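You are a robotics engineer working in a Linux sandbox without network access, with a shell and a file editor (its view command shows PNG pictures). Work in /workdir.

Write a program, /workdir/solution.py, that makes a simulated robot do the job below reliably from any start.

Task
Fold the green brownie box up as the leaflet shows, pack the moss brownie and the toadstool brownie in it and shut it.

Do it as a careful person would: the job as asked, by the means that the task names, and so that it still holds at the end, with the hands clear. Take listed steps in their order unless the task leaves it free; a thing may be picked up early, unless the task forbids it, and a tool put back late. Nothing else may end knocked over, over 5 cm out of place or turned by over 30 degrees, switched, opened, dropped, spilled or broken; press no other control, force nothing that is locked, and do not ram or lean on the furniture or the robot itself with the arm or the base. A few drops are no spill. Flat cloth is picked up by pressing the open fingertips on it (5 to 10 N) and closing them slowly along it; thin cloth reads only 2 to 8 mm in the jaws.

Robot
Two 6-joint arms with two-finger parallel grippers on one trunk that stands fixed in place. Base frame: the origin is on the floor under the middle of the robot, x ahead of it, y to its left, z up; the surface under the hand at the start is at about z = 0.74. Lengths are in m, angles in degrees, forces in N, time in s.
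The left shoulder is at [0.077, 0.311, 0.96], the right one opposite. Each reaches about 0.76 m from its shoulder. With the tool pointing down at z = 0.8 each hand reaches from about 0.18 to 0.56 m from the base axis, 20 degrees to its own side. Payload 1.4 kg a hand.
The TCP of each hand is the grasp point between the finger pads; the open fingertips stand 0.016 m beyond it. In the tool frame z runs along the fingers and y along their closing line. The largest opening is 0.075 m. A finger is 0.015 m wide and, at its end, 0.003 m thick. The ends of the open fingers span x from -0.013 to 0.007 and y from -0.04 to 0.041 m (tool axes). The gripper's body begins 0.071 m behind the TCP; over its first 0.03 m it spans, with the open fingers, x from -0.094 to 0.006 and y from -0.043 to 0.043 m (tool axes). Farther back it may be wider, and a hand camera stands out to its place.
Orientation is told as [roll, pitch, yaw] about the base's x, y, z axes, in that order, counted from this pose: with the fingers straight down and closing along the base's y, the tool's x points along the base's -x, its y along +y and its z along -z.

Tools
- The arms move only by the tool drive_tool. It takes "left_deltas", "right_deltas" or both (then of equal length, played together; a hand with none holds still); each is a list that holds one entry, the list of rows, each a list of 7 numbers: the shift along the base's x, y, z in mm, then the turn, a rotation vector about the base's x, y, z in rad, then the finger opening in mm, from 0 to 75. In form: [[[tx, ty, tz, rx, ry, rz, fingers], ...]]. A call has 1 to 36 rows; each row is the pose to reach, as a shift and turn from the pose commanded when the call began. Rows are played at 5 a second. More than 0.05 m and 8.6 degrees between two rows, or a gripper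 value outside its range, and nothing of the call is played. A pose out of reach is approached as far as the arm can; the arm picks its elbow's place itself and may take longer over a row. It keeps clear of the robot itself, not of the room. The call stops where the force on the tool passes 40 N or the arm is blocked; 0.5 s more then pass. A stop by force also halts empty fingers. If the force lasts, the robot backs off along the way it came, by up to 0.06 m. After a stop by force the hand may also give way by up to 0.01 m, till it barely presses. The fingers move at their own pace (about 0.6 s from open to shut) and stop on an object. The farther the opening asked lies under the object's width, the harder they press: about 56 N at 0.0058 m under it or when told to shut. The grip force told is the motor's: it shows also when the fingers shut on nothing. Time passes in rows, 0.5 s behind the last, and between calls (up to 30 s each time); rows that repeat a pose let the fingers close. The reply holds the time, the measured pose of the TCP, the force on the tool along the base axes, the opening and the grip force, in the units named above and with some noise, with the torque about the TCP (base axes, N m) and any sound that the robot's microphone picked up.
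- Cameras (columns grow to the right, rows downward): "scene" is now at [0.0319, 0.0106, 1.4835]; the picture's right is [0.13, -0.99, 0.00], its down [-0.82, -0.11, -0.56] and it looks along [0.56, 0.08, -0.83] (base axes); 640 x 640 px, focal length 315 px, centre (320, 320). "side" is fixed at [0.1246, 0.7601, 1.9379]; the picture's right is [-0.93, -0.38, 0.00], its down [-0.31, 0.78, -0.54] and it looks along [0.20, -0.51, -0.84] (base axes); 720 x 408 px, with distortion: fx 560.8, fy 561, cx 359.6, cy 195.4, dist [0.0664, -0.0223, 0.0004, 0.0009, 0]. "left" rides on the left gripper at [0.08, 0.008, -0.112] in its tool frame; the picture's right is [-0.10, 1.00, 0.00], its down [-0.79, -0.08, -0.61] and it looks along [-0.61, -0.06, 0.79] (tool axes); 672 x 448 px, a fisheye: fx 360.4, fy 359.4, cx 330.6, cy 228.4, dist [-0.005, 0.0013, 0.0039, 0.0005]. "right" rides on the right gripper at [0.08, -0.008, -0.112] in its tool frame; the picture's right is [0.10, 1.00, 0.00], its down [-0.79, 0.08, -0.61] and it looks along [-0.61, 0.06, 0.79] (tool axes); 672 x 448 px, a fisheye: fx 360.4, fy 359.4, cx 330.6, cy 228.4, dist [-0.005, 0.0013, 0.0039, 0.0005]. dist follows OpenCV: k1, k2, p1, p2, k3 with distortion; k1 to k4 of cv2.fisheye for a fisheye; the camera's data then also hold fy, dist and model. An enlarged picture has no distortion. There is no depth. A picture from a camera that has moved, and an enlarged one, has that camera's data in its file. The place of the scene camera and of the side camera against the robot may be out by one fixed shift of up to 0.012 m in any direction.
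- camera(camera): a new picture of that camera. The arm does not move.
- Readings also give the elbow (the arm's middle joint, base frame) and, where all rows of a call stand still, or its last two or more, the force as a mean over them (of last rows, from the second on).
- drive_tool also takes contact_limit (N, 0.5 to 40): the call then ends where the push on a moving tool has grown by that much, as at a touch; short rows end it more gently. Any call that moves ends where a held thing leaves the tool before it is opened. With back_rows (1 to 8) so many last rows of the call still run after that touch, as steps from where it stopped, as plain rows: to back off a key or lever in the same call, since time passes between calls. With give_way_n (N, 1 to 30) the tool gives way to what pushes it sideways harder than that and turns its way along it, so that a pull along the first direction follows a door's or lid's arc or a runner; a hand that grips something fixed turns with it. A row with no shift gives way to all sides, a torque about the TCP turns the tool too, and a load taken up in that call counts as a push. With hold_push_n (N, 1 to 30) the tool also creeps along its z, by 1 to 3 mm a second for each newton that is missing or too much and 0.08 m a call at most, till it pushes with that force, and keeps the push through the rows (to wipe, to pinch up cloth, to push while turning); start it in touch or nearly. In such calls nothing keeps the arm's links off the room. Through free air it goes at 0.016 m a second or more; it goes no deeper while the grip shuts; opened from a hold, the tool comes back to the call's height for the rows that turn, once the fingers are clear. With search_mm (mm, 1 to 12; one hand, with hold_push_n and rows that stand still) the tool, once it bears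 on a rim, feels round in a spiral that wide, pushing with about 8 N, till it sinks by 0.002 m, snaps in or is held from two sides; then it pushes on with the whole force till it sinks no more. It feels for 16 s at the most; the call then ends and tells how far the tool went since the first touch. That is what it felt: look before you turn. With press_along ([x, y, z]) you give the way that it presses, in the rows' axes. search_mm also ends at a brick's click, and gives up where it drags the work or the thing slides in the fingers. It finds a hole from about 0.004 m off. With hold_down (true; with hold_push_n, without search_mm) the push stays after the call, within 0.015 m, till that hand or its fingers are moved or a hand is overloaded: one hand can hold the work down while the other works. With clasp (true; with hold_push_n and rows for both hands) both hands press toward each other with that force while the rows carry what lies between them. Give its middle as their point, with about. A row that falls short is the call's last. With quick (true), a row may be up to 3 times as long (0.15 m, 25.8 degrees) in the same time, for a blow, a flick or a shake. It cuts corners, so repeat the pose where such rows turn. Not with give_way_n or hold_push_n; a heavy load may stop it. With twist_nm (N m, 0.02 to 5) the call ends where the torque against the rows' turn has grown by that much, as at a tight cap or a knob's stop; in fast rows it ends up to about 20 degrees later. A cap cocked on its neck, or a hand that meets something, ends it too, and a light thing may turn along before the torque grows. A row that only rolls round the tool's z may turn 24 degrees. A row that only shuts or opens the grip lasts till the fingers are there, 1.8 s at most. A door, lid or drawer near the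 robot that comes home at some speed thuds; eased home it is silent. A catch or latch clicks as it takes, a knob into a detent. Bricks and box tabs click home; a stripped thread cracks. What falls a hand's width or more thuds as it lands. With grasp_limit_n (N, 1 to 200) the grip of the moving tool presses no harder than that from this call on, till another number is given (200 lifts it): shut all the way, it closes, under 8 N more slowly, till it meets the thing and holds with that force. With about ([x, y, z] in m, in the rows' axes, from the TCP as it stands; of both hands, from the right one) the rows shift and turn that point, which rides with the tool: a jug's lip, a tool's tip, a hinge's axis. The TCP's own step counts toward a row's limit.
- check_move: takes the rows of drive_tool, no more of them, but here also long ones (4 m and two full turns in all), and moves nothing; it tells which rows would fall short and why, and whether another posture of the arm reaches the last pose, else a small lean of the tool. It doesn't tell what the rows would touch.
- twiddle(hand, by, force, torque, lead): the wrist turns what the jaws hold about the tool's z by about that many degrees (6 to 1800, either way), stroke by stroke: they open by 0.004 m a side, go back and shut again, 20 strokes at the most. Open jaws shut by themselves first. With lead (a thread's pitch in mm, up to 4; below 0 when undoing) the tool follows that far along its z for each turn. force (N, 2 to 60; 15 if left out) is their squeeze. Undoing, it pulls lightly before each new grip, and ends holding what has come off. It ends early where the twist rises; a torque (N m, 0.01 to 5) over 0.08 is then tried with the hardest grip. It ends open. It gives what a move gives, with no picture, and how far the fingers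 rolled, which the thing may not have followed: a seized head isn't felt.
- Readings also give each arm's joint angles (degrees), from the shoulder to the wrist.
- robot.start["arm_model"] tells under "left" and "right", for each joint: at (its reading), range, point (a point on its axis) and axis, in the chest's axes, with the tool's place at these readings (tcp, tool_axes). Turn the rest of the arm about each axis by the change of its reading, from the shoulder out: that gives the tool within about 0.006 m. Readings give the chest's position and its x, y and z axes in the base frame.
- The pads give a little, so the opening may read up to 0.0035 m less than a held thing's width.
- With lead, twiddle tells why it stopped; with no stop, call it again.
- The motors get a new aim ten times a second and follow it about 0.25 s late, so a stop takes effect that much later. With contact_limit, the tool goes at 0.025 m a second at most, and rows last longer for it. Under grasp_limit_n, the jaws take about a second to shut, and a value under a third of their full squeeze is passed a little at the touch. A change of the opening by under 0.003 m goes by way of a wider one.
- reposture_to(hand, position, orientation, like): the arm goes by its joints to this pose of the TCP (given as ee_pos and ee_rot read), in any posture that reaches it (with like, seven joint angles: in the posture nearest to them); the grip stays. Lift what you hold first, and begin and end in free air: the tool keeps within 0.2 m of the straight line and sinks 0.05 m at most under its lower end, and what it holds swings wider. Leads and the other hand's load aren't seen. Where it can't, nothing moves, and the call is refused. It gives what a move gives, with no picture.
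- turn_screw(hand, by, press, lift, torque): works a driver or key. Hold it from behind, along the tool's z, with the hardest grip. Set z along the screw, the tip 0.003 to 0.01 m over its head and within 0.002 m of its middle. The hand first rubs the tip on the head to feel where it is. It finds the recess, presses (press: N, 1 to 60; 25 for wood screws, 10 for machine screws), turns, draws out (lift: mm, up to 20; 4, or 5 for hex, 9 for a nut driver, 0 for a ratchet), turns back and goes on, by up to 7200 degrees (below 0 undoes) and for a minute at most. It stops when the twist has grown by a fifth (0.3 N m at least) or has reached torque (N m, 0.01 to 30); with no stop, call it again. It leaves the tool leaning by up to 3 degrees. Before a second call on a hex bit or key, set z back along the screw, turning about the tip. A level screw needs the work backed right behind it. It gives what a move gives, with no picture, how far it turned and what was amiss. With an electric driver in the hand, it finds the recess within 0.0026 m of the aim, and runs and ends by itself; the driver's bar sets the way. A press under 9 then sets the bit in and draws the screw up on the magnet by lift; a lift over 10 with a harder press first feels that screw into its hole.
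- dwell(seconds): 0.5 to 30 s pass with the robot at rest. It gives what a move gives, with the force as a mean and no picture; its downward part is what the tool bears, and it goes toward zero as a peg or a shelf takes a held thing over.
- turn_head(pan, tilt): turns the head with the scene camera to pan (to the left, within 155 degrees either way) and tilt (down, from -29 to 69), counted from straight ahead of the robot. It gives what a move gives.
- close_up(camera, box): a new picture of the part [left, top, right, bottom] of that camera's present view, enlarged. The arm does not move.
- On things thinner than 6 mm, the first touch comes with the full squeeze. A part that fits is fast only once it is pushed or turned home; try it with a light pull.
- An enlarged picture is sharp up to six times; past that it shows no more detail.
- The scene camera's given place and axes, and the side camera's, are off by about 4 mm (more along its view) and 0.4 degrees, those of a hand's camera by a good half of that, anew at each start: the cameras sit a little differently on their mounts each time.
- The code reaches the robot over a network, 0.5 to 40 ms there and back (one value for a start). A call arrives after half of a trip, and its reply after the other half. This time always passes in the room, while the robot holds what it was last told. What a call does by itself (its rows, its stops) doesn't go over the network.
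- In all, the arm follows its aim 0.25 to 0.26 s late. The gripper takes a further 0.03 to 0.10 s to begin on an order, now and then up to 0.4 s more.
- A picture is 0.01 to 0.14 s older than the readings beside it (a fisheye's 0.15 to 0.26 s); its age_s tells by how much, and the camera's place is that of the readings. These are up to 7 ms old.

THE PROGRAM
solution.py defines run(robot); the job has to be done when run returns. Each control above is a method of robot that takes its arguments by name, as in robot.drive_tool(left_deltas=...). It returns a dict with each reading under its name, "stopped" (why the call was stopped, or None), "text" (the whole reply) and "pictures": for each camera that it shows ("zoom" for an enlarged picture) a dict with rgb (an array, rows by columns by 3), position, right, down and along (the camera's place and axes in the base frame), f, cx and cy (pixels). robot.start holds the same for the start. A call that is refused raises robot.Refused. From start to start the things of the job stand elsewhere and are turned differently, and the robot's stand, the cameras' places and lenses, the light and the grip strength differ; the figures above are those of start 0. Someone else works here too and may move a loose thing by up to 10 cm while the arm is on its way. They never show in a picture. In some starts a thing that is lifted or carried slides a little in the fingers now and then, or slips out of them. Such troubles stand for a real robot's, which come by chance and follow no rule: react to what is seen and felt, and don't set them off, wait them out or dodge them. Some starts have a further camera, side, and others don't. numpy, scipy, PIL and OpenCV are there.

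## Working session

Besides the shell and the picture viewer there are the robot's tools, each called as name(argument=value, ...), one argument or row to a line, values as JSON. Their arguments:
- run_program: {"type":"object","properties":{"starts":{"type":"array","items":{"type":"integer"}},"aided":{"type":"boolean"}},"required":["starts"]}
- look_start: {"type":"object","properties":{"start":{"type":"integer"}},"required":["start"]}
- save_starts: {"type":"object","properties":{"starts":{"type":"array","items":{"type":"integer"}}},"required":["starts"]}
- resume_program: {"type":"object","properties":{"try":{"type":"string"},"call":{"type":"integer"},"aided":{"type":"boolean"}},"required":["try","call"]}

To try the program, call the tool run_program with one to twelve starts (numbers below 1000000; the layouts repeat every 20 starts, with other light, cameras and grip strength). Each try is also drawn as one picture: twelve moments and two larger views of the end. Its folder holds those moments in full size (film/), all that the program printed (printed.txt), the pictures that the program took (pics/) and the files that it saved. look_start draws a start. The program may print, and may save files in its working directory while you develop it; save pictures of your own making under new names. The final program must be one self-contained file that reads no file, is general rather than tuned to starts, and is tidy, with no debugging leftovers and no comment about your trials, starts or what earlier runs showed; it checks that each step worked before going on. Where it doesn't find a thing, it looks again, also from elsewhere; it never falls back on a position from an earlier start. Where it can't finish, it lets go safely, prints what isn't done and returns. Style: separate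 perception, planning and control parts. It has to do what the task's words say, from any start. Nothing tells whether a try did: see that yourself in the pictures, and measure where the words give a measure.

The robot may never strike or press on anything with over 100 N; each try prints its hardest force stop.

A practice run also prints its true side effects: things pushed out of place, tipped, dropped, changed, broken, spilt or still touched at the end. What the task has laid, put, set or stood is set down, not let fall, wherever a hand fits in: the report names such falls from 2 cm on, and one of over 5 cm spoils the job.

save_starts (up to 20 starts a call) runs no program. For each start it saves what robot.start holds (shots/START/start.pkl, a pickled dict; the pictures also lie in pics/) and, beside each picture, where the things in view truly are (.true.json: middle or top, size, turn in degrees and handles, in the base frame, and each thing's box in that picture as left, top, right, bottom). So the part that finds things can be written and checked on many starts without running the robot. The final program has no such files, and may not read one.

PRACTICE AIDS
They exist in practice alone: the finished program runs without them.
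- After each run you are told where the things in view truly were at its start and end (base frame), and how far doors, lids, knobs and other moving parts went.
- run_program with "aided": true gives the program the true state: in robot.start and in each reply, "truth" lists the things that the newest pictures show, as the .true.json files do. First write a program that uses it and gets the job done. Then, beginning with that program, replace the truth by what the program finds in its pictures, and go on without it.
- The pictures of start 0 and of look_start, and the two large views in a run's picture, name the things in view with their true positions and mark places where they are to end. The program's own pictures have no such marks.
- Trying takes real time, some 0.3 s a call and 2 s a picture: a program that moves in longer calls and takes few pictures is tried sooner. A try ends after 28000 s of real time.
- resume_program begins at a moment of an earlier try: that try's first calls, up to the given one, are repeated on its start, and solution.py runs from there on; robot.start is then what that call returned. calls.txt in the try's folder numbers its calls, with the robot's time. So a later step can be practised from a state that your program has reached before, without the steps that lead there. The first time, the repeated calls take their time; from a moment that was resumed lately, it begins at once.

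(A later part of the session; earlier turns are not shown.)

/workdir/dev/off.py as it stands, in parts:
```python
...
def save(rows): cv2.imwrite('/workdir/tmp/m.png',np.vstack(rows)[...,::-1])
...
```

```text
truly, at the start (base frame, m): green brownie box middle [0.352, -0.098, 0.741], turned -171.0 degrees; moss brownie middle [0.576, 0.132, 0.758], turned 95.0 degrees; green brownie box inside top [0.353, -0.099, 0.743], turned -171.0 degrees; toadstool brownie middle [0.457, 0.122, 0.758], turned 95.0 degrees; cottage fence middle [0.408, 0.325, 0.771], turned -90.0 degrees; forked fir half middle [0.458, 0.308, 0.788], turned -90.0 degrees; green brownie box inner wall middle [0.325, 0.073, 0.741], turned to -0.0 degrees (shut 90.0, open 0.0); green brownie box right side middle [0.251, -0.114, 0.741], turned to -0.0 degrees (shut 90.0, open 0.0); green brownie box wall top middle [0.33, 0.039, 0.741], turned to -0.0 degrees (shut 90.0, open 0.0); pointed fir half middle [0.508, 0.308, 0.792], turned -90.0 degrees; green brownie box back wall middle [0.369, -0.199, 0.741], turned to -0.0 degrees (shut 90.0, open 0.0); wafer ridge roll middle [0.298, 0.37, 0.76], turned 0.0 degrees; green brownie box right back ear middle [0.266, -0.21, 0.741], turned to 0.0 degrees (shut 90.0, open 0.0); green brownie box front wall middle [0.336, 0.004, 0.741], turned to -0.0 degrees (shut 90.0, open 0.0); green brownie box right front ear middle [0.235, -0.017, 0.741], turned to -0.0 degrees (shut 90.0, open 0.0); marble brownie board middle [0.517, 0.127, 0.744], turned 95.0 degrees
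truly, at the end (base frame, m): green brownie box middle [0.417, -0.118, 0.741], turned 180.0 degrees; moss brownie middle [0.378, -0.109, 0.753], turned -4.0 degrees; green brownie box inside top [0.417, -0.12, 0.743], turned 180.0 degrees; toadstool brownie middle [0.457, 0.122, 0.758], turned 95.0 degrees; green brownie box lid flap middle [0.416, -0.354, 0.877], turned to 54.4 degrees (shut 90.0, open 0.0); wafer ridge roll middle [0.298, 0.37, 0.76], turned 0.0 degrees; marble wafer board middle [0.298, 0.37, 0.748], turned -90.0 degrees; green brownie box right lid wing middle [0.351, -0.288, 0.835], turned to 93.3 degrees (shut 90.0, open 0.0); cottage door middle [0.408, 0.422, 0.775], turned -90.0 degrees; green brownie box lid middle [0.416, -0.298, 0.813], turned to -0.6 degrees (shut 90.0, open 0.0); cottage fence middle [0.408, 0.325, 0.771], turned -90.0 degrees; forked fir half middle [0.458, 0.412, 0.788], turned -90.0 degrees; fir drying rack middle [0.458, 0.36, 0.749], turned -90.0 degrees; forked fir half middle [0.458, 0.308, 0.788], turned -90.0 degrees; green brownie box left lid wing middle [0.482, -0.288, 0.835], turned to 92.8 degrees (shut 90.0, open 0.0); pointed fir half middle [0.508, 0.412, 0.792], turned -90.0 degrees
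truly, parts that move: green brownie box inner wall turns from 90 (shut) to 0 (open) degrees: -0 at the start, -0 to 115.2 on the way, 92.1 at the end; green brownie box right side turns from 90 (shut) to 0 (open) degrees: -0 at the start, -0 to 160.8 on the way, 90.5 at the end; green brownie box wall top turns from 90 (shut) to 0 (open) degrees: -0 at the start, -0.4 to 97.3 on the way, 87.2 at the end; green brownie box back wall turns from 90 (shut) to 0 (open) degrees: -0 at the start, -2.3 to 86.4 on the way, 34 at the end; green brownie box right back ear turns from 90 (shut) to 0 (open) degrees: 0 at the start, -76.9 to 152.3 on the way, 89.3 at the end; green brownie box front wall turns from 90 (shut) to 0 (open) degrees: -0 at the start, -7.5 to 90.3 on the way, 89.6 at the end; green brownie box right front ear turns from 90 (shut) to 0 (open) degrees: -0 at the start, -77 to 150.9 on the way, 89.6 at the end; green brownie box right lid wing turns from 90 (shut) to 0 (open) degrees: 0 at the start, 0 to 157.1 on the way, 93.3 at the end
Trying to pack the moss brownie: stopped in row 21 (left hand): the held thing left the tool; the commanded pose is now the measured one
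Trying to pack the moss brownie: the moss brownie isn't under the hand
Trying to pack the moss brownie: the moss brownie isn't under the hand
Trying to pack the moss brownie: the moss brownie isn't under the hand
Trying to pack the moss brownie: the moss brownie isn't under the hand
Trying to pack the moss brownie: the moss brownie isn't under the hand
Trying to pack the moss brownie: the moss brownie slipped out of the hand
Trying to pack the moss brownie: the moss brownie isn't under the hand
Not done: pack the moss brownie; pack the toadstool brownie; tuck the lid in; press the lid shut.

start 27018: the program ran to its end; ended at 720 s after 412 calls; force stops 0; side effects: none; picture: runs/070_start27018/film.png
truly, at the start (base frame, m): green brownie box middle [0.356, -0.153, 0.741], turned 177.0 degrees; moss brownie middle [0.597, 0.188, 0.758], turned 84.0 degrees; green brownie box inside top [0.356, -0.155, 0.743], turned 177.0 degrees; toadstool brownie middle [0.478, 0.199, 0.758], turned 84.0 degrees; green brownie box right side middle [0.253, -0.148, 0.741], turned to -0.0 degrees (shut 90.0, open 0.0); green brownie box front wall middle [0.361, -0.05, 0.741], turned to -0.0 degrees (shut 90.0, open 0.0); green brownie box right front ear middle [0.258, -0.05, 0.741], turned to -0.0 degrees (shut 90.0, open 0.0); green brownie box wall top middle [0.362, -0.015, 0.741], turned to -0.0 degrees (shut 90.0, open 0.0); green brownie box inner wall middle [0.364, 0.02, 0.741], turned to -0.0 degrees (shut 90.0, open 0.0); wafer ridge roll middle [0.298, 0.42, 0.76], turned 0.0 degrees; green brownie box right back ear middle [0.248, -0.245, 0.741], turned to 0.0 degrees (shut 90.0, open 0.0); green brownie box back wall middle [0.351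, -0.256, 0.741], turned to -0.0 degrees (shut 90.0, open 0.0); green brownie box left side middle [0.459, -0.158, 0.741], turned to -0.0 degrees (shut 90.0, open 0.0); green brownie box left front ear middle [0.463, -0.06, 0.741], turned to -0.0 degrees (shut 90.0, open 0.0); marble wafer board middle [0.298, 0.42, 0.748], turned -90.0 degrees; cottage door middle [0.408, 0.472, 0.775], turned -90.0 degrees
truly, at the end (base frame, m): green brownie box middle [0.404, -0.102, 0.741], turned -179.0 degrees; moss brownie middle [0.375, -0.114, 0.753], turned 3.0 degrees; green brownie box inside top [0.404, -0.104, 0.743], turned -179.0 degrees; toadstool brownie middle [0.435, -0.115, 0.753], turned 1.0 degrees; wafer ridge roll middle [0.298, 0.42, 0.76], turned 0.0 degrees; marble wafer board middle [0.298, 0.42, 0.748], turned -90.0 degrees; cottage door middle [0.408, 0.472, 0.775], turned -90.0 degrees; cottage fence middle [0.408, 0.375, 0.771], turned -90.0 degrees; forked fir half middle [0.458, 0.462, 0.788], turned -90.0 degrees; forked fir half middle [0.458, 0.358, 0.788], turned -90.0 degrees; fir drying rack middle [0.458, 0.41, 0.749], turned -90.0 degrees; pointed fir half middle [0.508, 0.462, 0.792], turned -90.0 degrees; pointed fir half middle [0.508, 0.358, 0.792], turned -90.0 degrees; green brownie box right back ear middle [0.364, -0.172, 0.773], turned to 89.5 degrees (shut 90.0, open 0.0); green brownie box back wall middle [0.405, -0.175, 0.773], turned to 88.1 degrees (shut 90.0, open 0.0); green brownie box left back ear middle [0.447, -0.17, 0.773], turned to 89.5 degrees (shut 90.0, open 0.0)
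truly, parts that move: green brownie box right side turns from 90 (shut) to 0 (open) degrees: -0 at the start, -0 to 160.9 on the way, 90.8 at the end; green brownie box front wall turns from 90 (shut) to 0 (open) degrees: -0 at the start, -8.4 to 90.4 on the way, 89.6 at the end; green brownie box right front ear turns from 90 (shut) to 0 (open) degrees: -0 at the start, -77.3 to 151 on the way, 89.6 at the end; green brownie box wall top turns from 90 (shut) to 0 (open) degrees: -0 at the start, -0.3 to 96.9 on the way, 89.4 at the end; green brownie box inner wall turns from 90 (shut) to 0 (open) degrees: -0 at the start, -0 to 104.3 on the way, 90 at the end; green brownie box right back ear turns from 90 (shut) to 0 (open) degrees: 0 at the start, -77.2 to 152.5 on the way, 89.5 at the end; green brownie box back wall turns from 90 (shut) to 0 (open) degrees: -0 at the start, -2 to 90.4 on the way, 88.1 at the end; green brownie box left side turns from 90 (shut) to 0 (open) degrees: -0 at the start, -0 to 159.7 on the way, 89.8 at the end
The box is folded, packed and shut.

start 28007: the program ran to its end; ended at 780 s after 448 calls; force stops 0; side effects: none; picture: runs/070_start28007/film.png
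truly, at the start (base frame, m): green brownie box middle [0.272, -0.033, 0.741], turned 167.0 degrees; moss brownie middle [0.417, 0.313, 0.758], turned 108.0 degrees; green brownie box inside top [0.272, -0.034, 0.743], turned 167.0 degrees; toadstool brownie middle [0.303, 0.275, 0.758], turned 108.0 degrees; wafer ridge roll middle [0.248, 0.52, 0.76], turned 0.0 degrees; green brownie box front wall middle [0.295, 0.068, 0.741], turned to -0.0 degrees (shut 90.0, open 0.0); marble wafer board middle [0.248, 0.52, 0.748], turned -90.0 degrees; cottage door middle [0.358, 0.572, 0.775], turned -90.0 degrees; green brownie box right side middle [0.171, -0.01, 0.741], turned to -0.0 degrees (shut 90.0, open 0.0); green brownie box wall top middle [0.302, 0.102, 0.741], turned to -0.0 degrees (shut 90.0, open 0.0); green brownie box left side middle [0.373, -0.055, 0.741], turned to -0.0 degrees (shut 90.0, open 0.0); green brownie box right front ear middle [0.193, 0.085, 0.741], turned to -0.0 degrees (shut 90.0, open 0.0); green brownie box left front ear middle [0.394, 0.04, 0.741], turned to -0.0 degrees (shut 90.0, open 0.0); green brownie box back wall middle [0.25, -0.133, 0.741], turned to -0.0 degrees (shut 90.0, open 0.0); green brownie box inner wall middle [0.31, 0.136, 0.741], turned to -0.0 degrees (shut 90.0, open 0.0); forked fir half middle [0.408, 0.562, 0.788], turned -90.0 degrees
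truly, at the end (base frame, m): green brownie box middle [0.403, -0.104, 0.741], turned -178.0 degrees; moss brownie middle [0.374, -0.116, 0.753], turned 2.0 degrees; green brownie box inside top [0.403, -0.106, 0.743], turned -178.0 degrees; toadstool brownie middle [0.434, -0.111, 0.753], turned 1.0 degrees; cottage fence middle [0.358, 0.475, 0.771], turned -90.0 degrees; wafer ridge roll middle [0.248, 0.52, 0.76], turned 0.0 degrees; forked fir half middle [0.408, 0.458, 0.788], turned -90.0 degrees; marble wafer board middle [0.248, 0.52, 0.748], turned -90.0 degrees; cottage door middle [0.358, 0.572, 0.775], turned -90.0 degrees; pointed fir half middle [0.458, 0.458, 0.792], turned -90.0 degrees; forked fir half middle [0.408, 0.562, 0.788], turned -90.0 degrees; fir drying rack middle [0.408, 0.51, 0.749], turned -90.0 degrees; marble brownie board middle [0.36, 0.294, 0.744], turned 108.0 degrees; pointed fir half middle [0.458, 0.562, 0.792], turned -90.0 degrees; green brownie box right back ear middle [0.364, -0.174, 0.773], turned to 89.5 degrees (shut 90.0, open 0.0); green brownie box back wall middle [0.405, -0.177, 0.773], turned to 88.1 degrees (shut 90.0, open 0.0)
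truly, parts that move: green brownie box front wall turns from 90 (shut) to 0 (open) degrees: -0 at the start, -5.8 to 90.4 on the way, 89.6 at the end; green brownie box right side turns from 90 (shut) to 0 (open) degrees: -0 at the start, -0 to 160.9 on the way, 90.9 at the end; green brownie box wall top turns from 90 (shut) to 0 (open) degrees: -0 at the start, -0.3 to 96.4 on the way, 88.5 at the end; green brownie box left side turns from 90 (shut) to 0 (open) degrees: -0 at the start, -0 to 160.7 on the way, 89.8 at the end; green brownie box right front ear turns from 90 (shut) to 0 (open) degrees: -0 at the start, -77.3 to 150.3 on the way, 89.6 at the end; green brownie box left front ear turns from 90 (shut) to 0 (open) degrees: -0 at the start, -76.6 to 151.1 on the way, 89.6 at the end; green brownie box back wall turns from 90 (shut) to 0 (open) degrees: -0 at the start, -2.2 to 90.4 on the way, 88.1 at the end; green brownie box inner wall turns from 90 (shut) to 0 (open) degrees: -0 at the start, -0 to 109.8 on the way, 90.8 at the end
The box is folded, packed and shut.

start 29017: the program ran to its end; ended at 795 s after 471 calls; force stops 0; side effects: bake toadstool broken; picture: runs/070_start29017/film.png
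truly, at the start (base frame, m): green brownie box middle [0.352, -0.173, 0.741], turned -165.0 degrees; moss brownie middle [0.553, 0.045, 0.758], turned -7.0 degrees; green brownie box inside top [0.352, -0.175, 0.743], turned -165.0 degrees; toadstool brownie middle [0.568, 0.164, 0.758], turned -7.0 degrees; wafer ridge roll middle [0.298, 0.37, 0.76], turned 0.0 degrees; cottage door middle [0.408, 0.422, 0.775], turned -90.0 degrees; marble wafer board middle [0.298, 0.37, 0.748], turned -90.0 degrees; green brownie box right back ear middle [0.278, -0.294, 0.741], turned to 0.0 degrees (shut 90.0, open 0.0); green brownie box back wall middle [0.378, -0.273, 0.741], turned to -0.0 degrees (shut 90.0, open 0.0); green brownie box right side middle [0.252, -0.2, 0.741], turned to -0.0 degrees (shut 90.0, open 0.0); forked fir half middle [0.458, 0.412, 0.788], turned -90.0 degrees; cottage fence middle [0.408, 0.325, 0.771], turned -90.0 degrees; green brownie box right lid wing middle [0.317, -0.394, 0.741], turned to 0.0 degrees (shut 90.0, open 0.0); green brownie box lid middle [0.404, -0.368, 0.741], turned to -0.0 degrees (shut 90.0, open 0.0); green brownie box left back ear middle [0.477, -0.241, 0.741], turned to 0.0 degrees (shut 90.0, open 0.0); forked fir half middle [0.458, 0.308, 0.788], turned -90.0 degrees
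truly, at the end (base frame, m): green brownie box middle [0.419, -0.093, 0.741], turned -177.0 degrees; moss brownie middle [0.391, -0.111, 0.753], turned 4.0 degrees; green brownie box inside top [0.419, -0.095, 0.743], turned -177.0 degrees; toadstool brownie middle [0.451, -0.102, 0.753], turned 4.0 degrees; wafer ridge roll middle [0.298, 0.37, 0.76], turned 0.0 degrees; marble wafer board middle [0.298, 0.37, 0.748], turned -90.0 degrees; cottage door middle [0.408, 0.422, 0.775], turned -90.0 degrees; cottage fence middle [0.408, 0.325, 0.771], turned -90.0 degrees; forked fir half middle [0.458, 0.412, 0.788], turned -90.0 degrees; forked fir half middle [0.458, 0.308, 0.788], turned -90.0 degrees; fir drying rack middle [0.458, 0.36, 0.749], turned -90.0 degrees; pointed fir half middle [0.508, 0.412, 0.792], turned -90.0 degrees; pointed fir half middle [0.508, 0.308, 0.792], turned -90.0 degrees; green brownie box right back ear middle [0.382, -0.164, 0.772], turned to 89.5 degrees (shut 90.0, open 0.0); green brownie box back wall middle [0.423, -0.166, 0.773], turned to 88.1 degrees (shut 90.0, open 0.0); green brownie box left back ear middle [0.465, -0.159, 0.773], turned to 89.5 degrees (shut 90.0, open 0.0)
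truly, parts that move: green brownie box right back ear turns from 90 (shut) to 0 (open) degrees: 0 at the start, -77 to 153 on the way, 89.5 at the end; green brownie box back wall turns from 90 (shut) to 0 (open) degrees: -0 at the start, -2.1 to 90.4 on the way, 88.1 at the end; green brownie box right side turns from 90 (shut) to 0 (open) degrees: -0 at the start, -0 to 160.8 on the way, 91 at the end; green brownie box right lid wing turns from 90 (shut) to 0 (open) degrees: 0 at the start, -0.3 to 156 on the way, 92.9 at the end; green brownie box lid turns from 90 (shut) to 0 (open) degrees: -0 at the start, -1.3 to 94.7 on the way, 94.7 at the end; green brownie box left back ear turns from 90 (shut) to 0 (open) degrees: 0 at the start, -73.1 to 151.5 on the way, 89.5 at the end; green brownie box lid flap turns from 90 (shut) to 0 (open) degrees: -0 at the start, -15.6 to 120.7 on the way, 85.2 at the end; green brownie box left side turns from 90 (shut) to 0 (open) degrees: -0 at the start, -0 to 159.6 on the way, 89.8 at the end
Trying to loosen the near side: row 1 (row 1: the arm would meet the robot's body; short by 0.012 m and 2.0 degrees)
The box is folded, packed and shut.

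start 30004: the program ran to its end; ended at 812 s after 472 calls; force stops 0; side effects: none; picture: runs/070_start30004/film.png
truly, at the start (base frame, m): green brownie box middle [0.365, -0.176, 0.741], turned 171.0 degrees; moss brownie middle [0.345, 0.155, 0.758], turned -109.0 degrees; green brownie box inside top [0.364, -0.178, 0.743], turned 171.0 degrees; toadstool brownie middle [0.459, 0.117, 0.758], turned -109.0 degrees; wafer ridge roll middle [0.248, 0.42, 0.76], turned 0.0 degrees; cottage door middle [0.358, 0.472, 0.775], turned -90.0 degrees; cottage fence middle [0.358, 0.375, 0.771], turned -90.0 degrees; forked fir half middle [0.408, 0.462, 0.788], turned -90.0 degrees; marble wafer board middle [0.248, 0.42, 0.748], turned -90.0 degrees; green brownie box back wall middle [0.348, -0.278, 0.741], turned to -0.0 degrees (shut 90.0, open 0.0); forked fir half middle [0.408, 0.358, 0.788], turned -90.0 degrees; green brownie box left back ear middle [0.451, -0.289, 0.741], turned to 0.0 degrees (shut 90.0, open 0.0); green brownie box right back ear middle [0.247, -0.256, 0.741], turned to 0.0 degrees (shut 90.0, open 0.0); fir drying rack middle [0.408, 0.41, 0.749], turned -90.0 degrees; pointed fir half middle [0.458, 0.462, 0.792], turned -90.0 degrees; green brownie box lid middle [0.333, -0.375, 0.741], turned to -0.0 degrees (shut 90.0, open 0.0)
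truly, at the end (base frame, m): green brownie box middle [0.416, -0.103, 0.741], turned -179.0 degrees; moss brownie middle [0.386, -0.114, 0.753], turned -178.0 degrees; green brownie box inside top [0.416, -0.104, 0.743], turned -179.0 degrees; toadstool brownie middle [0.446, -0.106, 0.753], turned -179.0 degrees; wafer ridge roll middle [0.248, 0.42, 0.76], turned 0.0 degrees; cottage door middle [0.358, 0.472, 0.775], turned -90.0 degrees; cottage fence middle [0.358, 0.375, 0.771], turned -90.0 degrees; marble wafer board middle [0.248, 0.42, 0.748], turned -90.0 degrees; forked fir half middle [0.408, 0.462, 0.788], turned -90.0 degrees; forked fir half middle [0.408, 0.358, 0.788], turned -90.0 degrees; fir drying rack middle [0.408, 0.41, 0.749], turned -90.0 degrees; pointed fir half middle [0.458, 0.462, 0.792], turned -90.0 degrees; pointed fir half middle [0.458, 0.358, 0.792], turned -90.0 degrees; green brownie box right back ear middle [0.376, -0.172, 0.773], turned to 89.5 degrees (shut 90.0, open 0.0); green brownie box back wall middle [0.418, -0.175, 0.773], turned to 88.1 degrees (shut 90.0, open 0.0); green brownie box left back ear middle [0.459, -0.17, 0.773], turned to 89.5 degrees (shut 90.0, open 0.0)
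truly, parts that move: green brownie box back wall turns from 90 (shut) to 0 (open) degrees: -0 at the start, -1.9 to 90.4 on the way, 88.1 at the end; green brownie box left back ear turns from 90 (shut) to 0 (open) degrees: 0 at the start, -74.5 to 151.6 on the way, 89.5 at the end; green brownie box right back ear turns from 90 (shut) to 0 (open) degrees: 0 at the start, -76.8 to 152.8 on the way, 89.5 at the end; green brownie box lid turns from 90 (shut) to 0 (open) degrees: -0 at the start, -0.8 to 94.8 on the way, 94.7 at the end; green brownie box lid flap turns from 90 (shut) to 0 (open) degrees: -0 at the start, -12.9 to 113.4 on the way, 85.2 at the end; green brownie box right lid wing turns from 90 (shut) to 0 (open) degrees: 0 at the start, -1.2 to 157 on the way, 93 at the end; green brownie box left side turns from 90 (shut) to 0 (open) degrees: -0 at the start, -0 to 160 on the way, 90.7 at the end; green brownie box left lid wing turns from 90 (shut) to 0 (open) degrees: 0 at the start, 0 to 156.2 on the way, 92.9 at the end
Trying to fold the far wing up: the right jaws closed to 0.0 mm
The box is folded, packed and shut.

start 31012: the program ran to its end; ended at 754 s after 435 calls; force stops 0; side effects: none; picture: runs/070_start31012/film.png
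truly, at the start (base frame, m): green brownie box middle [0.358, 0.021, 0.741], turned 161.0 degrees; moss brownie middle [0.465, 0.263, 0.758], turned 73.0 degrees; green brownie box inside top [0.357, 0.02, 0.743], turned 161.0 degrees; toadstool brownie middle [0.35, 0.298, 0.758], turned 73.0 degrees; green brownie box right back ear middle [0.228, -0.037, 0.741], turned to 0.0 degrees (shut 90.0, open 0.0); green brownie box right side middle [0.26, 0.056, 0.741], turned to -0.0 degrees (shut 90.0, open 0.0); green brownie box back wall middle [0.323, -0.076, 0.741], turned to -0.0 degrees (shut 90.0, open 0.0); marble brownie board middle [0.408, 0.281, 0.744], turned 73.0 degrees; green brownie box right lid wing middle [0.204, -0.142, 0.741], turned to 0.0 degrees (shut 90.0, open 0.0); green brownie box right front ear middle [0.293, 0.148, 0.741], turned to -0.0 degrees (shut 90.0, open 0.0); green brownie box lid middle [0.291, -0.168, 0.741], turned to -0.0 degrees (shut 90.0, open 0.0); green brownie box inner wall middle [0.415, 0.184, 0.741], turned to -0.0 degrees (shut 90.0, open 0.0); cottage fence middle [0.358, 0.475, 0.771], turned -90.0 degrees; green brownie box left back ear middle [0.422, -0.105, 0.741], turned to 0.0 degrees (shut 90.0, open 0.0); forked fir half middle [0.408, 0.458, 0.788], turned -90.0 degrees; green brownie box front wall middle [0.392, 0.119, 0.741], turned to -0.0 degrees (shut 90.0, open 0.0)
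truly, at the end (base frame, m): green brownie box middle [0.405, -0.109, 0.741], turned -180.0 degrees; moss brownie middle [0.375, -0.119, 0.753], turned 2.0 degrees; green brownie box inside top [0.405, -0.111, 0.743], turned -180.0 degrees; toadstool brownie middle [0.436, -0.118, 0.753], turned 1.0 degrees; cottage fence middle [0.358, 0.475, 0.771], turned -90.0 degrees; wafer ridge roll middle [0.248, 0.52, 0.76], turned 0.0 degrees; forked fir half middle [0.408, 0.458, 0.788], turned -90.0 degrees; marble wafer board middle [0.248, 0.52, 0.748], turned -90.0 degrees; cottage door middle [0.358, 0.572, 0.775], turned -90.0 degrees; pointed fir half middle [0.458, 0.458, 0.792], turned -90.0 degrees; fir drying rack middle [0.408, 0.51, 0.749], turned -90.0 degrees; forked fir half middle [0.408, 0.562, 0.788], turned -90.0 degrees; marble brownie board middle [0.408, 0.281, 0.744], turned 73.0 degrees; pointed fir half middle [0.458, 0.562, 0.792], turned -90.0 degrees; green brownie box right back ear middle [0.363, -0.178, 0.772], turned to 89.5 degrees (shut 90.0, open 0.0); green brownie box back wall middle [0.405, -0.182, 0.773], turned to 88.1 degrees (shut 90.0, open 0.0)
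truly, parts that move: green brownie box right back ear turns from 90 (shut) to 0 (open) degrees: 0 at the start, -77.4 to 152.4 on the way, 89.5 at the end; green brownie box right side turns from 90 (shut) to 0 (open) degrees: -0 at the start, -0 to 160.9 on the way, 91.1 at the end; green brownie box back wall turns from 90 (shut) to 0 (open) degrees: -0 at the start, -2.1 to 90.4 on the way, 88.1 at the end; green brownie box right lid wing turns from 90 (shut) to 0 (open) degrees: 0 at the start, 0 to 157.5 on the way, 93.5 at the end; green brownie box right front ear turns from 90 (shut) to 0 (open) degrees: -0 at the start, -77.4 to 150 on the way, 89.6 at the end; green brownie box lid turns from 90 (shut) to 0 (open) degrees: -0 at the start, -1.6 to 94.8 on the way, 94.7 at the end; green brownie box inner wall turns from 90 (shut) to 0 (open) degrees: -0 at the start, -0 to 102.7 on the way, 89.8 at the end; green brownie box left back ear turns from 90 (shut) to 0 (open) degrees: 0 at the start, -75.8 to 150.9 on the way, 89.5 at the end
The box is folded, packed and shut.
```

```bash
cd /workdir && ls runs/070_start26016 && ls runs/070_start26016/pics | tail -50 | tr '\n' ' ' && sed -n 1,3p runs/070_start26016/calls.txt | cut -c1-300 && cat dev/grips.py && cat dev/calls.py
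```

```text
calls.txt
film
film.png
pics
printed.txt
solution.py
498_zoom.json 498_zoom.png 501_scene.json 501_scene.png 502_zoom.json 502_zoom.png 505_left.json 505_left.png 515_zoom.json 515_zoom.png 516_left.json 516_left.png 517_right.json 517_right.png 520_zoom.json 520_zoom.png 523_scene.json 523_scene.png 524_zoom.json 524_zoom.png 527_left.json 527_left.png 540_left.json 540_left.png 541_zoom.json 541_zoom.png 542_scene.json 542_scene.png 543_zoom.json 543_zoom.png 553_zoom.json 553_zoom.png 554_left.json 554_left.png 555_right.json 555_right.png 558_zoom.json 558_zoom.png 561_scene.json 561_scene.png 562_zoom.json 562_zoom.png 565_left.json 565_left.png 575_zoom.json 575_zoom.png 576_left.json 576_left.png 577_right.json 577_right.png 1 2.8 s drive_tool
2 3.8 s dwell
3 3.8 s camera
import sys,glob,pickle
for r in sorted(sum([glob.glob('runs/'+p) for p in sys.argv[1:]],[])):
    try: d=pickle.load(open(r+'/log.pkl','rb'))
    except Exception as e: continue
    on=False; out=''; t0=0
    for n,name,k,rep,wh in d['calls']:
        if 'carry' in wh and name=='drive_tool' and k.get('grasp_limit_n'): on=True; out='%s %d (%.1fs):'%(r[5:],n,rep['clock']-t0)
        if 'clock' in rep: t0=rep['clock']
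        if on and 'left_finger_gap' in rep:
            out+=' %.1f/%.1f'%(rep['left_finger_gap']*1000,rep['left_grip_force'])+('S' if rep.get('stopped') else '')
            if rep['left_finger_gap']>.05 or rep['left_finger_gap']<.02: print(out); on=False
# calls.py RUN a b: per call the true tip in the card frame (by the belief at the next view), aim lead, gap, force
from ov import *
r=sys.argv[1]; L=load(r); a,b=int(sys.argv[2]),int(sys.argv[3])
for n,name,k,rep,wh in L['calls']:
    if not a<=n<=b or name in('camera','close_up'): continue
    w=[w for w in L['views'] if w['n']<=n] or L['views'][:1]; B=belief_of(w[-1]['after']); o=''
    for h in HANDS:
        if h+'_deltas' in k:
            T=inv(B.base)@tool_pose(h,inverse_kinematics(h,rpose(rep,h))+B.joint_errors(h))
            o+=' %s[%d] tip%s z%s y%s g%.1f F%s M%s'%(h[0],len(k[h+'_deltas'][0]),fm(apply(T,TIP),1),fm(T[:3,2],2),fm(T[:3,1],2),rep[h+'_finger_gap']*1000,fm(B.base[:3,:3].T@rep[h+'_contact_force']),fm(B.base[:3,:3].T@rep[h+'_moment'],2))
    print(n,wh.split('>')[0].split(':')[-1],name[:5],o,rep.get('heard',''),(rep.get('stopped') or '')[:60])
```

View /workdir/runs/070_start26016/film.png

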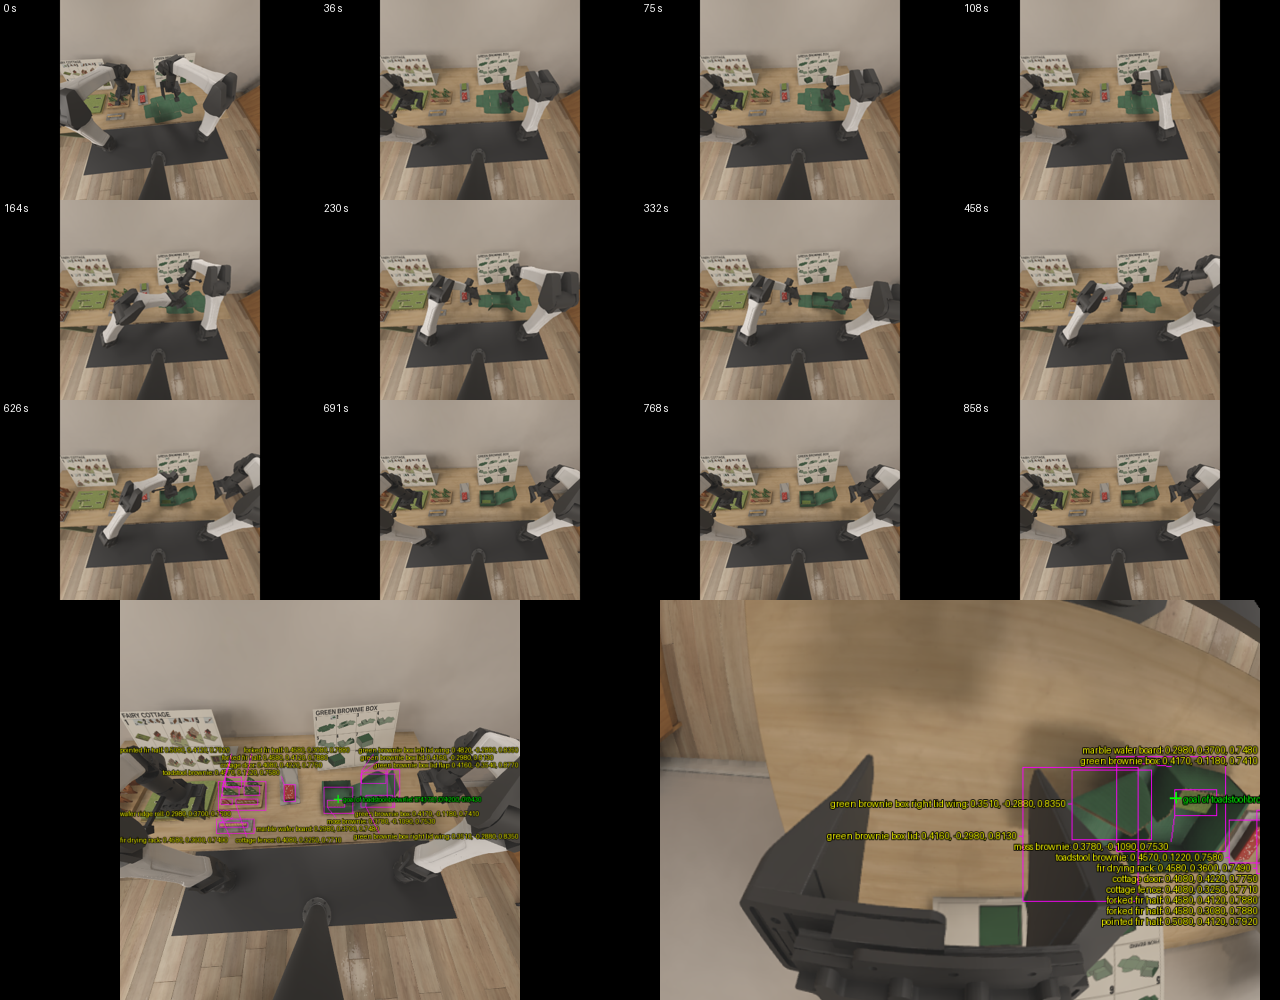

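```bash
cd /workdir && ls runs/070_start26016/pics | grep png | awk -F_ '$1>=330' | tr '\n' ' ' ; echo; sed -n 325,539p runs/070_start26016/calls.txt | awk '{printf "%s:%s:%s ", $1,$2,substr($4,1,3)}'; cat dev/mont.py
```

```text
330_left.png 333_right.png 334_zoom.png 345_zoom.png 346_right.png 350_zoom.png 351_left.png 354_right.png 355_zoom.png 366_zoom.png 367_right.png 374_zoom.png 377_scene.png 378_zoom.png 381_left.png 405_zoom.png 406_left.png 407_right.png 410_zoom.png 413_scene.png 414_zoom.png 417_left.png 427_zoom.png 428_left.png 429_right.png 432_zoom.png 435_scene.png 436_zoom.png 439_left.png 449_zoom.png 450_left.png 451_right.png 454_zoom.png 457_scene.png 458_zoom.png 461_left.png 471_zoom.png 472_left.png 473_right.png 476_zoom.png 479_scene.png 480_zoom.png 483_left.png 493_zoom.png 494_left.png 495_right.png 498_zoom.png 501_scene.png 502_zoom.png 505_left.png 515_zoom.png 516_left.png 517_right.png 520_zoom.png 523_scene.png 524_zoom.png 527_left.png 540_left.png 541_zoom.png 542_scene.png 543_zoom.png 553_zoom.png 554_left.png 555_right.png 558_zoom.png 561_scene.png 562_zoom.png 565_left.png 575_zoom.png 576_left.png 577_right.png 
325:585.0:dri 326:586.5:dri 327:590.8:dri 328:591.9:dwe 329:591.9:clo 330:593.3:tur 331:594.3:dwe 332:594.4:cam 333:594.4:clo 334:598.2:dri 335:599.3:dwe 336:599.3:cam 337:600.3:dri 338:601.2:dri 339:602.3:dri 340:603.6:dri 341:605.0:dri 342:606.7:dri 343:607.8:dri 344:609.7:dri 345:610.9:dri 346:612.6:dri 347:617.9:dri 348:618.6:rep 349:620.1:dri 350:621.2:dri 351:622.4:dri 352:623.1:rep 353:624.6:dri 354:625.9:dri 355:627.1:dri 356:628.2:dri 357:632.5:dri 358:633.5:dwe 359:633.6:clo 360:633.6:cam 361:633.7:cam 362:635.6:dri 363:636.6:dwe 364:636.6:clo 365:638.0:tur 366:639.1:dwe 367:639.1:cam 368:639.1:clo 369:643.6:dri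 370:644.6:dwe 371:644.6:cam 372:646.2:dri 373:647.3:dri 374:648.4:dri 375:649.9:dri 376:651.3:dri 377:652.4:dri 378:653.5:dri 379:658.0:dri 380:659.1:dwe 381:659.1:clo 382:659.1:cam 383:659.2:cam 384:661.1:dri 385:662.1:dwe 386:662.2:clo 387:663.6:tur 388:664.6:dwe 389:664.6:cam 390:664.7:clo 391:669.1:dri 392:670.1:dwe 393:670.1:cam 394:671.7:dri 395:672.9:dri 396:674.0:dri 397:675.5:dri 398:677.2:dri 399:678.4:dri 400:679.5:dri 401:684.0:dri 402:685.1:dwe 403:685.1:clo 404:685.1:cam 405:685.2:cam 406:687.1:dri 407:688.2:dwe 408:688.2:clo 409:689.6:tur 410:690.6:dwe 411:690.6:cam 412:690.7:clo 413:695.3:dri 414:696.3:dwe 415:696.4:cam 416:697.9:dri 417:699.1:dri 418:700.2:dri 419:701.7:dri 420:703.0:dri 421:704.4:dri 422:705.5:dri 423:710.0:dri 424:711.0:dwe 425:711.1:clo 426:711.1:cam 427:711.2:cam 428:713.0:dri 429:714.0:dwe 430:714.0:clo 431:715.5:tur 432:716.5:dwe 433:716.5:cam 434:716.6:clo 435:721.0:dri 436:722.0:dwe 437:722.0:cam 438:723.6:dri 439:724.7:dri 440:725.9:dri 441:727.4:dri 442:728.5:dri 443:729.6:dri 444:730.8:dri 445:735.3:dri 446:736.3:dwe 447:736.3:clo 448:736.4:cam 449:736.4:cam 450:738.5:dri 451:739.5:dwe 452:739.5:clo 453:741.0:tur 454:742.0:dwe 455:742.0:cam 456:742.1:clo 457:746.7:dri 458:747.7:dwe 459:747.7:cam 460:749.3:dri 461:750.4:dri 462:751.6:dri 463:753.1:dri 464:754.4:dri 465:755.5:dri 466:756.7:dri 467:761.2:dri 468:762.2:dwe 469:762.2:clo 470:762.3:cam 471:762.4:cam 472:764.3:dri 473:765.3:dwe 474:765.3:clo 475:766.7:tur 476:767.7:dwe 477:767.8:cam 478:767.8:clo 479:772.5:dri 480:773.5:dwe 481:773.5:cam 482:774.7:dri 483:775.8:dri 484:776.9:dri 485:778.5:dri 486:779.6:dri 487:785.9:dri 488:786.8:dri 489:793.2:dri 490:794.1:dri 491:800.4:dri 492:803.4:dri 493:804.4:dwe 494:804.4:cam 495:804.7:clo 496:805.3:cam 497:805.5:clo 498:807.6:dri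 499:808.8:dri 500:809.9:dri 501:811.4:dri 502:812.8:dri 503:813.9:dri 504:815.0:dri 505:819.4:dri 506:820.4:dwe 507:820.4:clo 508:820.4:cam 509:820.5:cam 510:822.3:dri 511:823.3:dwe 512:823.3:clo 513:824.8:tur 514:825.8:dwe 515:825.8:cam 516:825.8:clo 517:830.9:dri 518:831.9:dwe 519:831.9:cam 520:833.5:dri 521:834.6:dri 522:835.7:dri 523:837.2:dri 524:838.6:dri 525:839.9:dri 526:841.0:dri 527:845.6:dri 528:846.6:dwe 529:846.6:clo 530:846.7:cam 531:846.7:cam 532:849.5:dri 533:850.6:dri 534:851.8:dri 535:853.3:dri 536:854.4:dri 537:855.5:dri 538:856.6:dri 539:857.8:dri import sys,glob,numpy as np
from PIL import Image, ImageDraw
# mont.py run pattern cols size [first last]
run,pat,cols,size=sys.argv[1],sys.argv[2],int(sys.argv[3]),int(sys.argv[4])
d=sorted(glob.glob(f'runs/{run}*'))[-1] if run!='last' else sorted(glob.glob('runs/*'))[-1]
fs=sorted(sum([glob.glob(f'{d}/pics/*{p}*.png') for p in pat.split(',')],[]))
if len(sys.argv)>5: fs=[f for f in fs if int(sys.argv[5])<=int(f.split('/')[-1].split('_')[0])<=int(sys.argv[6])]
ims=[]
for f in fs:
    I=Image.open(f).convert('RGB'); a=np.array(I).astype(float); a=255*np.clip(a/np.percentile(a,99),0,1)**0.8
    I=Image.fromarray(a.astype(np.uint8)); I=I.resize((size,size*I.height//I.width),Image.LANCZOS)
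    ImageDraw.Draw(I).text((3,3),f.split('/')[-1][:-4],fill='red'); ims.append(I)
h=max(i.height for i in ims)
M=Image.new('RGB',(cols*size,h*((len(ims)+cols-1)//cols)))
for k,I in enumerate(ims): M.paste(I,(k%cols*size,k//cols*h))
M.save('tmp/m.png'); print(d,len(ims))
```

```bash
cd /workdir && grep -n "def \|^class " dev/src/b_perception.py && sed -n '/def find_brownie/,$p' dev/src/b_perception.py && sed -n '/^BERTH/,/^def fence/p' dev/src/c_planning.py
```

```text
5:def sample(image, pixels):
10:class View:
13:    def __init__(self, camera, picture, tools, gaps, tint=None):
30:    def pixels(self, points):
39:    def _rays(self):
45:    def _tint(self, hues):
54:    def _hide(self, solids, margin):
62:    def _hide_platform(self):
69:def best_match(view, frame, likeness, centre, reach, step, shapes):
92:def match_card(view, frame, base, angles, reach, yaws):
102:def match_brownie(view, frame, name, top, reach, step, yaws):
116:def match_fingertip(view, corners, way):
129:def card_solids():
151:def cast(frames, rays):
166:def green_borders(view, frames):
187:class CardFit:
196:    def __init__(self, view, place, guess):
204:    def _improve(self, scatter, tries, widths):
240:    def _clashes(self):
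246:    def convincing(self):
249:    def contrary(self):
253:class Belief:
261:    def __init__(self):
266:    def angles(self):
269:    def joint_errors(self, hand):
272:    def put(self, base, slide, swing, lean=0.3):
277:    def stir(self, slide, swing, lean=0.3):
283:    def expect(self, angles, spread):
286:    def loosen(self, names, spread):
290:    def rivals(self, guesses):
299:    def adopt(self, rival):
302:    def _reset(self, index, mean, spread):
306:    def camera(self, view, x=None):
315:    def sight_fingertips(self, view, gap):
317:        def shown(errors):
331:    def _correct(self, change, certainty):
338:    def absorb(self, view, loaded):
346:        def seen(x):
349:        def place(u):
369:class Eyes:
374:    def __init__(self, arms, belief):
379:    def _view(self, camera, picture, tint=None):
382:    def view(self, camera):
389:    def face(self, pan=0):
396:    def close_up(self, points, margin=22):
405:    def _card_view(self, camera, belief):
410:    def _likeliest(self, rivals, views):
417:    def _settle(self, rivals, views):
424:    def _search(self, rivals, overview, near, reach, swing, views=()):
432:    def look(self, *cameras, guesses=()):
447:    def find_card(self):
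454:    def find_brownie(self, name):
469:    def measure_brownie(self, view, name, near, reach=40):
    def find_brownie(self, name):
        """Searches the whole table; gives the pose of the middle of the brownie's underside."""
        top = self.TABLE_MIDDLE[:3, 3] + [0, 120, BOARD + BROWNIE[2]]
        for pan in (0, 30, -25):
            view = self.face(pan)
            share, found = match_brownie(view, self.belief.camera(view), name, top, 400, 4, range(0, 180, 10))
            found = self.measure_brownie(self.close_up(found[None, :3, 3]), name, found) if share > 0.25 else None
            if found is not None:
                break
        if pan:
            self.face()
        if found is None:
            raise Stumble(f"the {name} isn't to be seen")
        return found

    def measure_brownie(self, view, name, near, reach=40):
        """The brownie's pose from a close picture, or None; it lies on the board, in the tray or on the table."""
        frame, yaw = self.belief.camera(view), bearing(near[:3, 0])
        share, found = match_brownie(view, frame, name, [*near[:2, 3], TABLE + BOARD + BROWNIE[2]], reach, 2,
                                     yaw + np.arange(-30, 31, 5))
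        around = apply(found, block((-37, 37), range(-30, 31, 5), (-BROWNIE[2],)))
        pixels = view.pixels(apply(inv(frame), around))
        over_red, over_blue = sample(view.hues, pixels)[sample(view.clear, pixels) > 0].T
        if share < 0.3 or not len(over_red):
            return None
        grey = np.mean((np.abs(over_red) < 0.08) & (np.abs(over_blue) < 0.12))
        ground = TABLE + (CARD if in_tray(self.belief.base, found) else BOARD if grey > 0.3 else 0)
        _, found = match_brownie(view, frame, name, [*found[:2, 3], ground + BROWNIE[2]], 14, 1,
                                 bearing(found[:3, 0]) + np.arange(-4, 4.1))
        return shift(0, 0, -BROWNIE[2]) @ found
BERTHS = {"moss brownie": shift(-28, -7, CARD) @ pose(turn(Y, 3)),
          "toadstool brownie": shift(30, -7, CARD) @ pose(turn(Y, -6))}
BERTH_TILT = 24  # the hand has to lean this much to reach into the tray


def brownie_pick(brownie):
    """The brownie's pose with +y toward the left shoulder, and the tilt and roll with which to take it."""
    if brownie[:3, 1] @ (SHOULDER["left"] - brownie[:3, 3]) < 0:
        brownie = brownie @ pose(turn(Z, 180))
    leans = [(tilt, roll) for tilt in range(-20, 48, 2) for roll in range(-21, 22, 3)]
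    leans.sort(key=lambda lean: abs(lean[0] - BERTH_TILT) + 4 * abs(lean[1]))
    for spare in (8, 0):
        for tilt, roll in leans:
            if all(comfortable("left", lifted(brownie_grip(brownie, tilt, roll), z), spare) for z in (-6, 40)):
                return brownie, tilt, roll
    raise Stumble("the brownie is out of reach")


def upper_tip_at(y, z, slope, way, gap, x, lean=-10):
    """Fingers one above the other, pointing along way * y and down by `slope`."""
    return at([x, y, z], turn(X, way * (90 - slope)) @ turn(Y, lean) @ TOOL_DOWN, TIP + way * gap / 2 * Y)


def lid_pusher(wall, lid, slope, gap, off, force=2):
    """The upper fingertip behind the lid; the lower one ends up behind the back wall."""
    outward = unit(270 - wall - lid)
    point = np.array([-HALF, CARD / 2]) + WALL * unit(180 - wall) + 40 * unit(180 - wall - lid) + off * outward
    return Step(upper_tip_at(*point, slope, 1, gap, 15), gap, [0, *-force * outward], rows=4)


LID_RAISE = [lid_pusher(60, 8, 25, 36, 4.5), lid_pusher(80, 18, 30, 46, 4.5), lid_pusher(90, 30, 33, 52, 4),
             lid_pusher(90, 42, 36, 52, 3), lid_pusher(90, 54, 39, 52, 2)]
LID_DOWN = lid_pusher(90, 79, 52, 52, 2, force=4)


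def fence(y):
```

```bash
cd /workdir && python3 - <<'E'
from PIL import Image, ImageDraw
import numpy as np
d='runs/070_start26016/pics/'
fs=['377_scene','378_zoom','381_left','405_zoom','414_zoom','417_left','436_zoom','527_left','540_left']
M=Image.new('RGB',(1500,1200))
for k,f in enumerate(fs):
    I=Image.open(d+f+'.png').convert('RGB'); a=np.array(I).astype(float); a=255*np.clip(a/np.percentile(a,99),0,1)**0.8
    I=Image.fromarray(a.astype(np.uint8)); I.thumbnail((500,400)); ImageDraw.Draw(I).text((3,3),f,fill='red'); M.paste(I,(k%3*500,k//3*400))
M.save('tmp/m.png')
E
ls runs/070_start26016/film runs/070_start29017/film | tr '\n' ' '; sed -n 335,400p runs/070_start29017/calls.txt | awk '{printf "%s:%s:%s ", $1,$2,substr($4,1,3)}'; grep -n "def brownie_grip" -A8 dev/src/c_planning.py; grep -n "^BROWNIE\|^BOARD" dev/src/a_geometry.py; sed -n 69,115p dev/src/b_perception.py
```

```text
runs/070_start26016/film: 00_0s.png 01_36s.png 02_75s.png 03_108s.png 04_164s.png 05_230s.png 06_332s.png 07_458s.png 08_626s.png 09_691s.png 10_768s.png 11_858s.png  runs/070_start29017/film: 00_0s.png 01_29s.png 02_65s.png 03_102s.png 04_146s.png 05_207s.png 06_256s.png 07_365s.png 08_507s.png 09_632s.png 10_688s.png 11_795s.png 335:572.7:dwe 336:572.7:cam 337:573.0:clo 338:574.7:dri 339:576.0:dri 340:577.4:dri 341:583.5:dri 342:596.0:dwe 343:599.2:dri 344:600.3:dri 345:601.4:dri 346:602.4:dwe 347:602.4:clo 348:602.5:cam 349:604.7:dri 350:607.9:dri 351:608.9:dwe 352:608.9:clo 353:609.0:cam 354:612.4:dri 355:613.5:dwe 356:613.5:cam 357:613.8:clo 358:615.6:dri 359:616.5:dri 360:617.9:dri 361:619.5:dri 362:623.6:dri 363:630.1:dwe 364:632.4:dri 365:633.5:dri 366:634.7:dri 367:635.7:dwe 368:635.7:clo 369:635.8:cam 370:638.1:dri 371:639.4:dri 372:640.5:dri 373:642.0:dri 374:646.6:dri 375:647.6:dwe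 376:647.6:clo 377:649.1:tur 378:650.1:dwe 379:650.1:cam 380:650.2:clo 381:654.4:dri 382:655.4:dwe 383:655.4:cam 384:656.4:dri 385:657.3:dri 386:658.2:dri 387:659.5:dri 388:660.7:dri 389:662.6:dri 390:665.7:dri 391:666.7:dwe 392:666.8:cam 393:667.0:clo 394:668.8:dri 395:669.7:dri 396:670.6:dri 397:672.1:dri 398:673.4:dri 399:675.6:dri 400:680.3:dri 182:def brownie_grip(brownie, tilt, roll=0):
183-    """Jaws on a brownie's long sides, leaning toward its +y end."""
184-    return brownie @ at([0, -1, 5.5], leaning(-tilt, roll, -90))
185-
186-
187-BERTHS = {"moss brownie": shift(-28, -7, CARD) @ pose(turn(Y, 3)),
188-          "toadstool brownie": shift(30, -7, CARD) @ pose(turn(Y, -6))}
189-BERTH_TILT = 24  # the hand has to lean this much to reach into the tray
190-
182:BROWNIE = np.array([50.0, 85.0, 20.0])
def best_match(view, frame, likeness, centre, reach, step, shapes):
    """Slides shapes over a level plane, by up to `reach` from the centre, to where the picture is most like them.

    frame is the camera's pose, likeness runs from 0 to 1 over the picture, and shapes maps a yaw to polygons round
    the origin. Gives the share of the best shape that is borne out, and its pose."""
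    size = int(max(np.abs(p).max() for polygons in shapes.values() for p in polygons) / step) + 6
    offsets = step * np.arange(-int(reach / step) - size, int(reach / step) + size + 1)
    grid = centre + np.dstack([*np.meshgrid(offsets, offsets), np.zeros((len(offsets),) * 2)])
    evidence = sample(np.float32((2 * likeness - 1) * view.clear), view.pixels(apply(inv(frame), grid)))
    best = (-np.inf, None)
    for yaw, polygons in shapes.items():
        fine = np.zeros((8 * size + 4,) * 2, np.uint8)
        for polygon in polygons:
            cv2.fillPoly(fine, [np.int32(64 * (polygon / step + size) + 24)], 1, shift=4)
        inside, grown = (cv2.resize(np.float32(m), None, fx=0.25, fy=0.25, interpolation=cv2.INTER_AREA)
                         for m in (fine, cv2.distanceTransform(1 - fine, cv2.DIST_L2, 5) < 14))
        scores = cv2.matchTemplate(evidence, 2 * inside - grown, cv2.TM_CCORR) / grown.sum()
        _, score, _, (column, row) = cv2.minMaxLoc(scores)
        if score > best[0]:
            best = (score, pose(turn(Z, yaw), grid[row + size, column + size]))
    return best


def match_card(view, frame, base, angles, reach, yaws):
    """Searches the table round the base's pose for the card's silhouette."""
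    eye, shapes = frame[:3, 3], {}
    for yaw in bearing(base[:3, 0]) + np.asarray(yaws):
        shapes[yaw] = [(eye + (p - eye) * (eye[2] - TABLE) / (eye[2] - p[:, 2:]))[:, :2] - base[:2, 3]
                       for p in panel_outlines(on_table(*base[:2, 3], yaw), angles)]
    likeness = view.green * (view.hues[..., 1] < 0.55)
    return best_match(view, frame, likeness, flattened(base)[:3, 3], reach, 5, shapes)


def match_brownie(view, frame, name, top, reach, step, yaws):
    """Searches round the point `top` for a brownie's icing; the pose's x runs along its short side."""
    over_red, over_blue = np.moveaxis(view.hues, 2, 0)
    if name == "moss brownie":
        likeness = np.clip((over_blue - 0.28) / 0.2, 0, 1) * np.clip(1 - np.abs(over_red - 0.13) / 0.2, 0, 0.5) * 2
    else:
        dots = int(view.picture["f"] * 9 / np.linalg.norm(frame[:3, 3] - top)) | 1
        likeness = cv2.morphologyEx(np.clip((-over_red - 0.35) / 0.25, 0, 1) * (over_blue < 0.3), cv2.MORPH_CLOSE,
                                    cv2.getStructuringElement(cv2.MORPH_ELLIPSE, (dots, dots)))
    corners = np.array([(-1, -1), (1, -1), (1, 1), (-1, 1)]) * BROWNIE[:2] / 2
    shapes = {yaw: [corners @ turn(Z, yaw)[:2, :2].T] for yaw in yaws}
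    return best_match(view, frame, likeness, np.asarray(top, float), reach, step, shapes)
```

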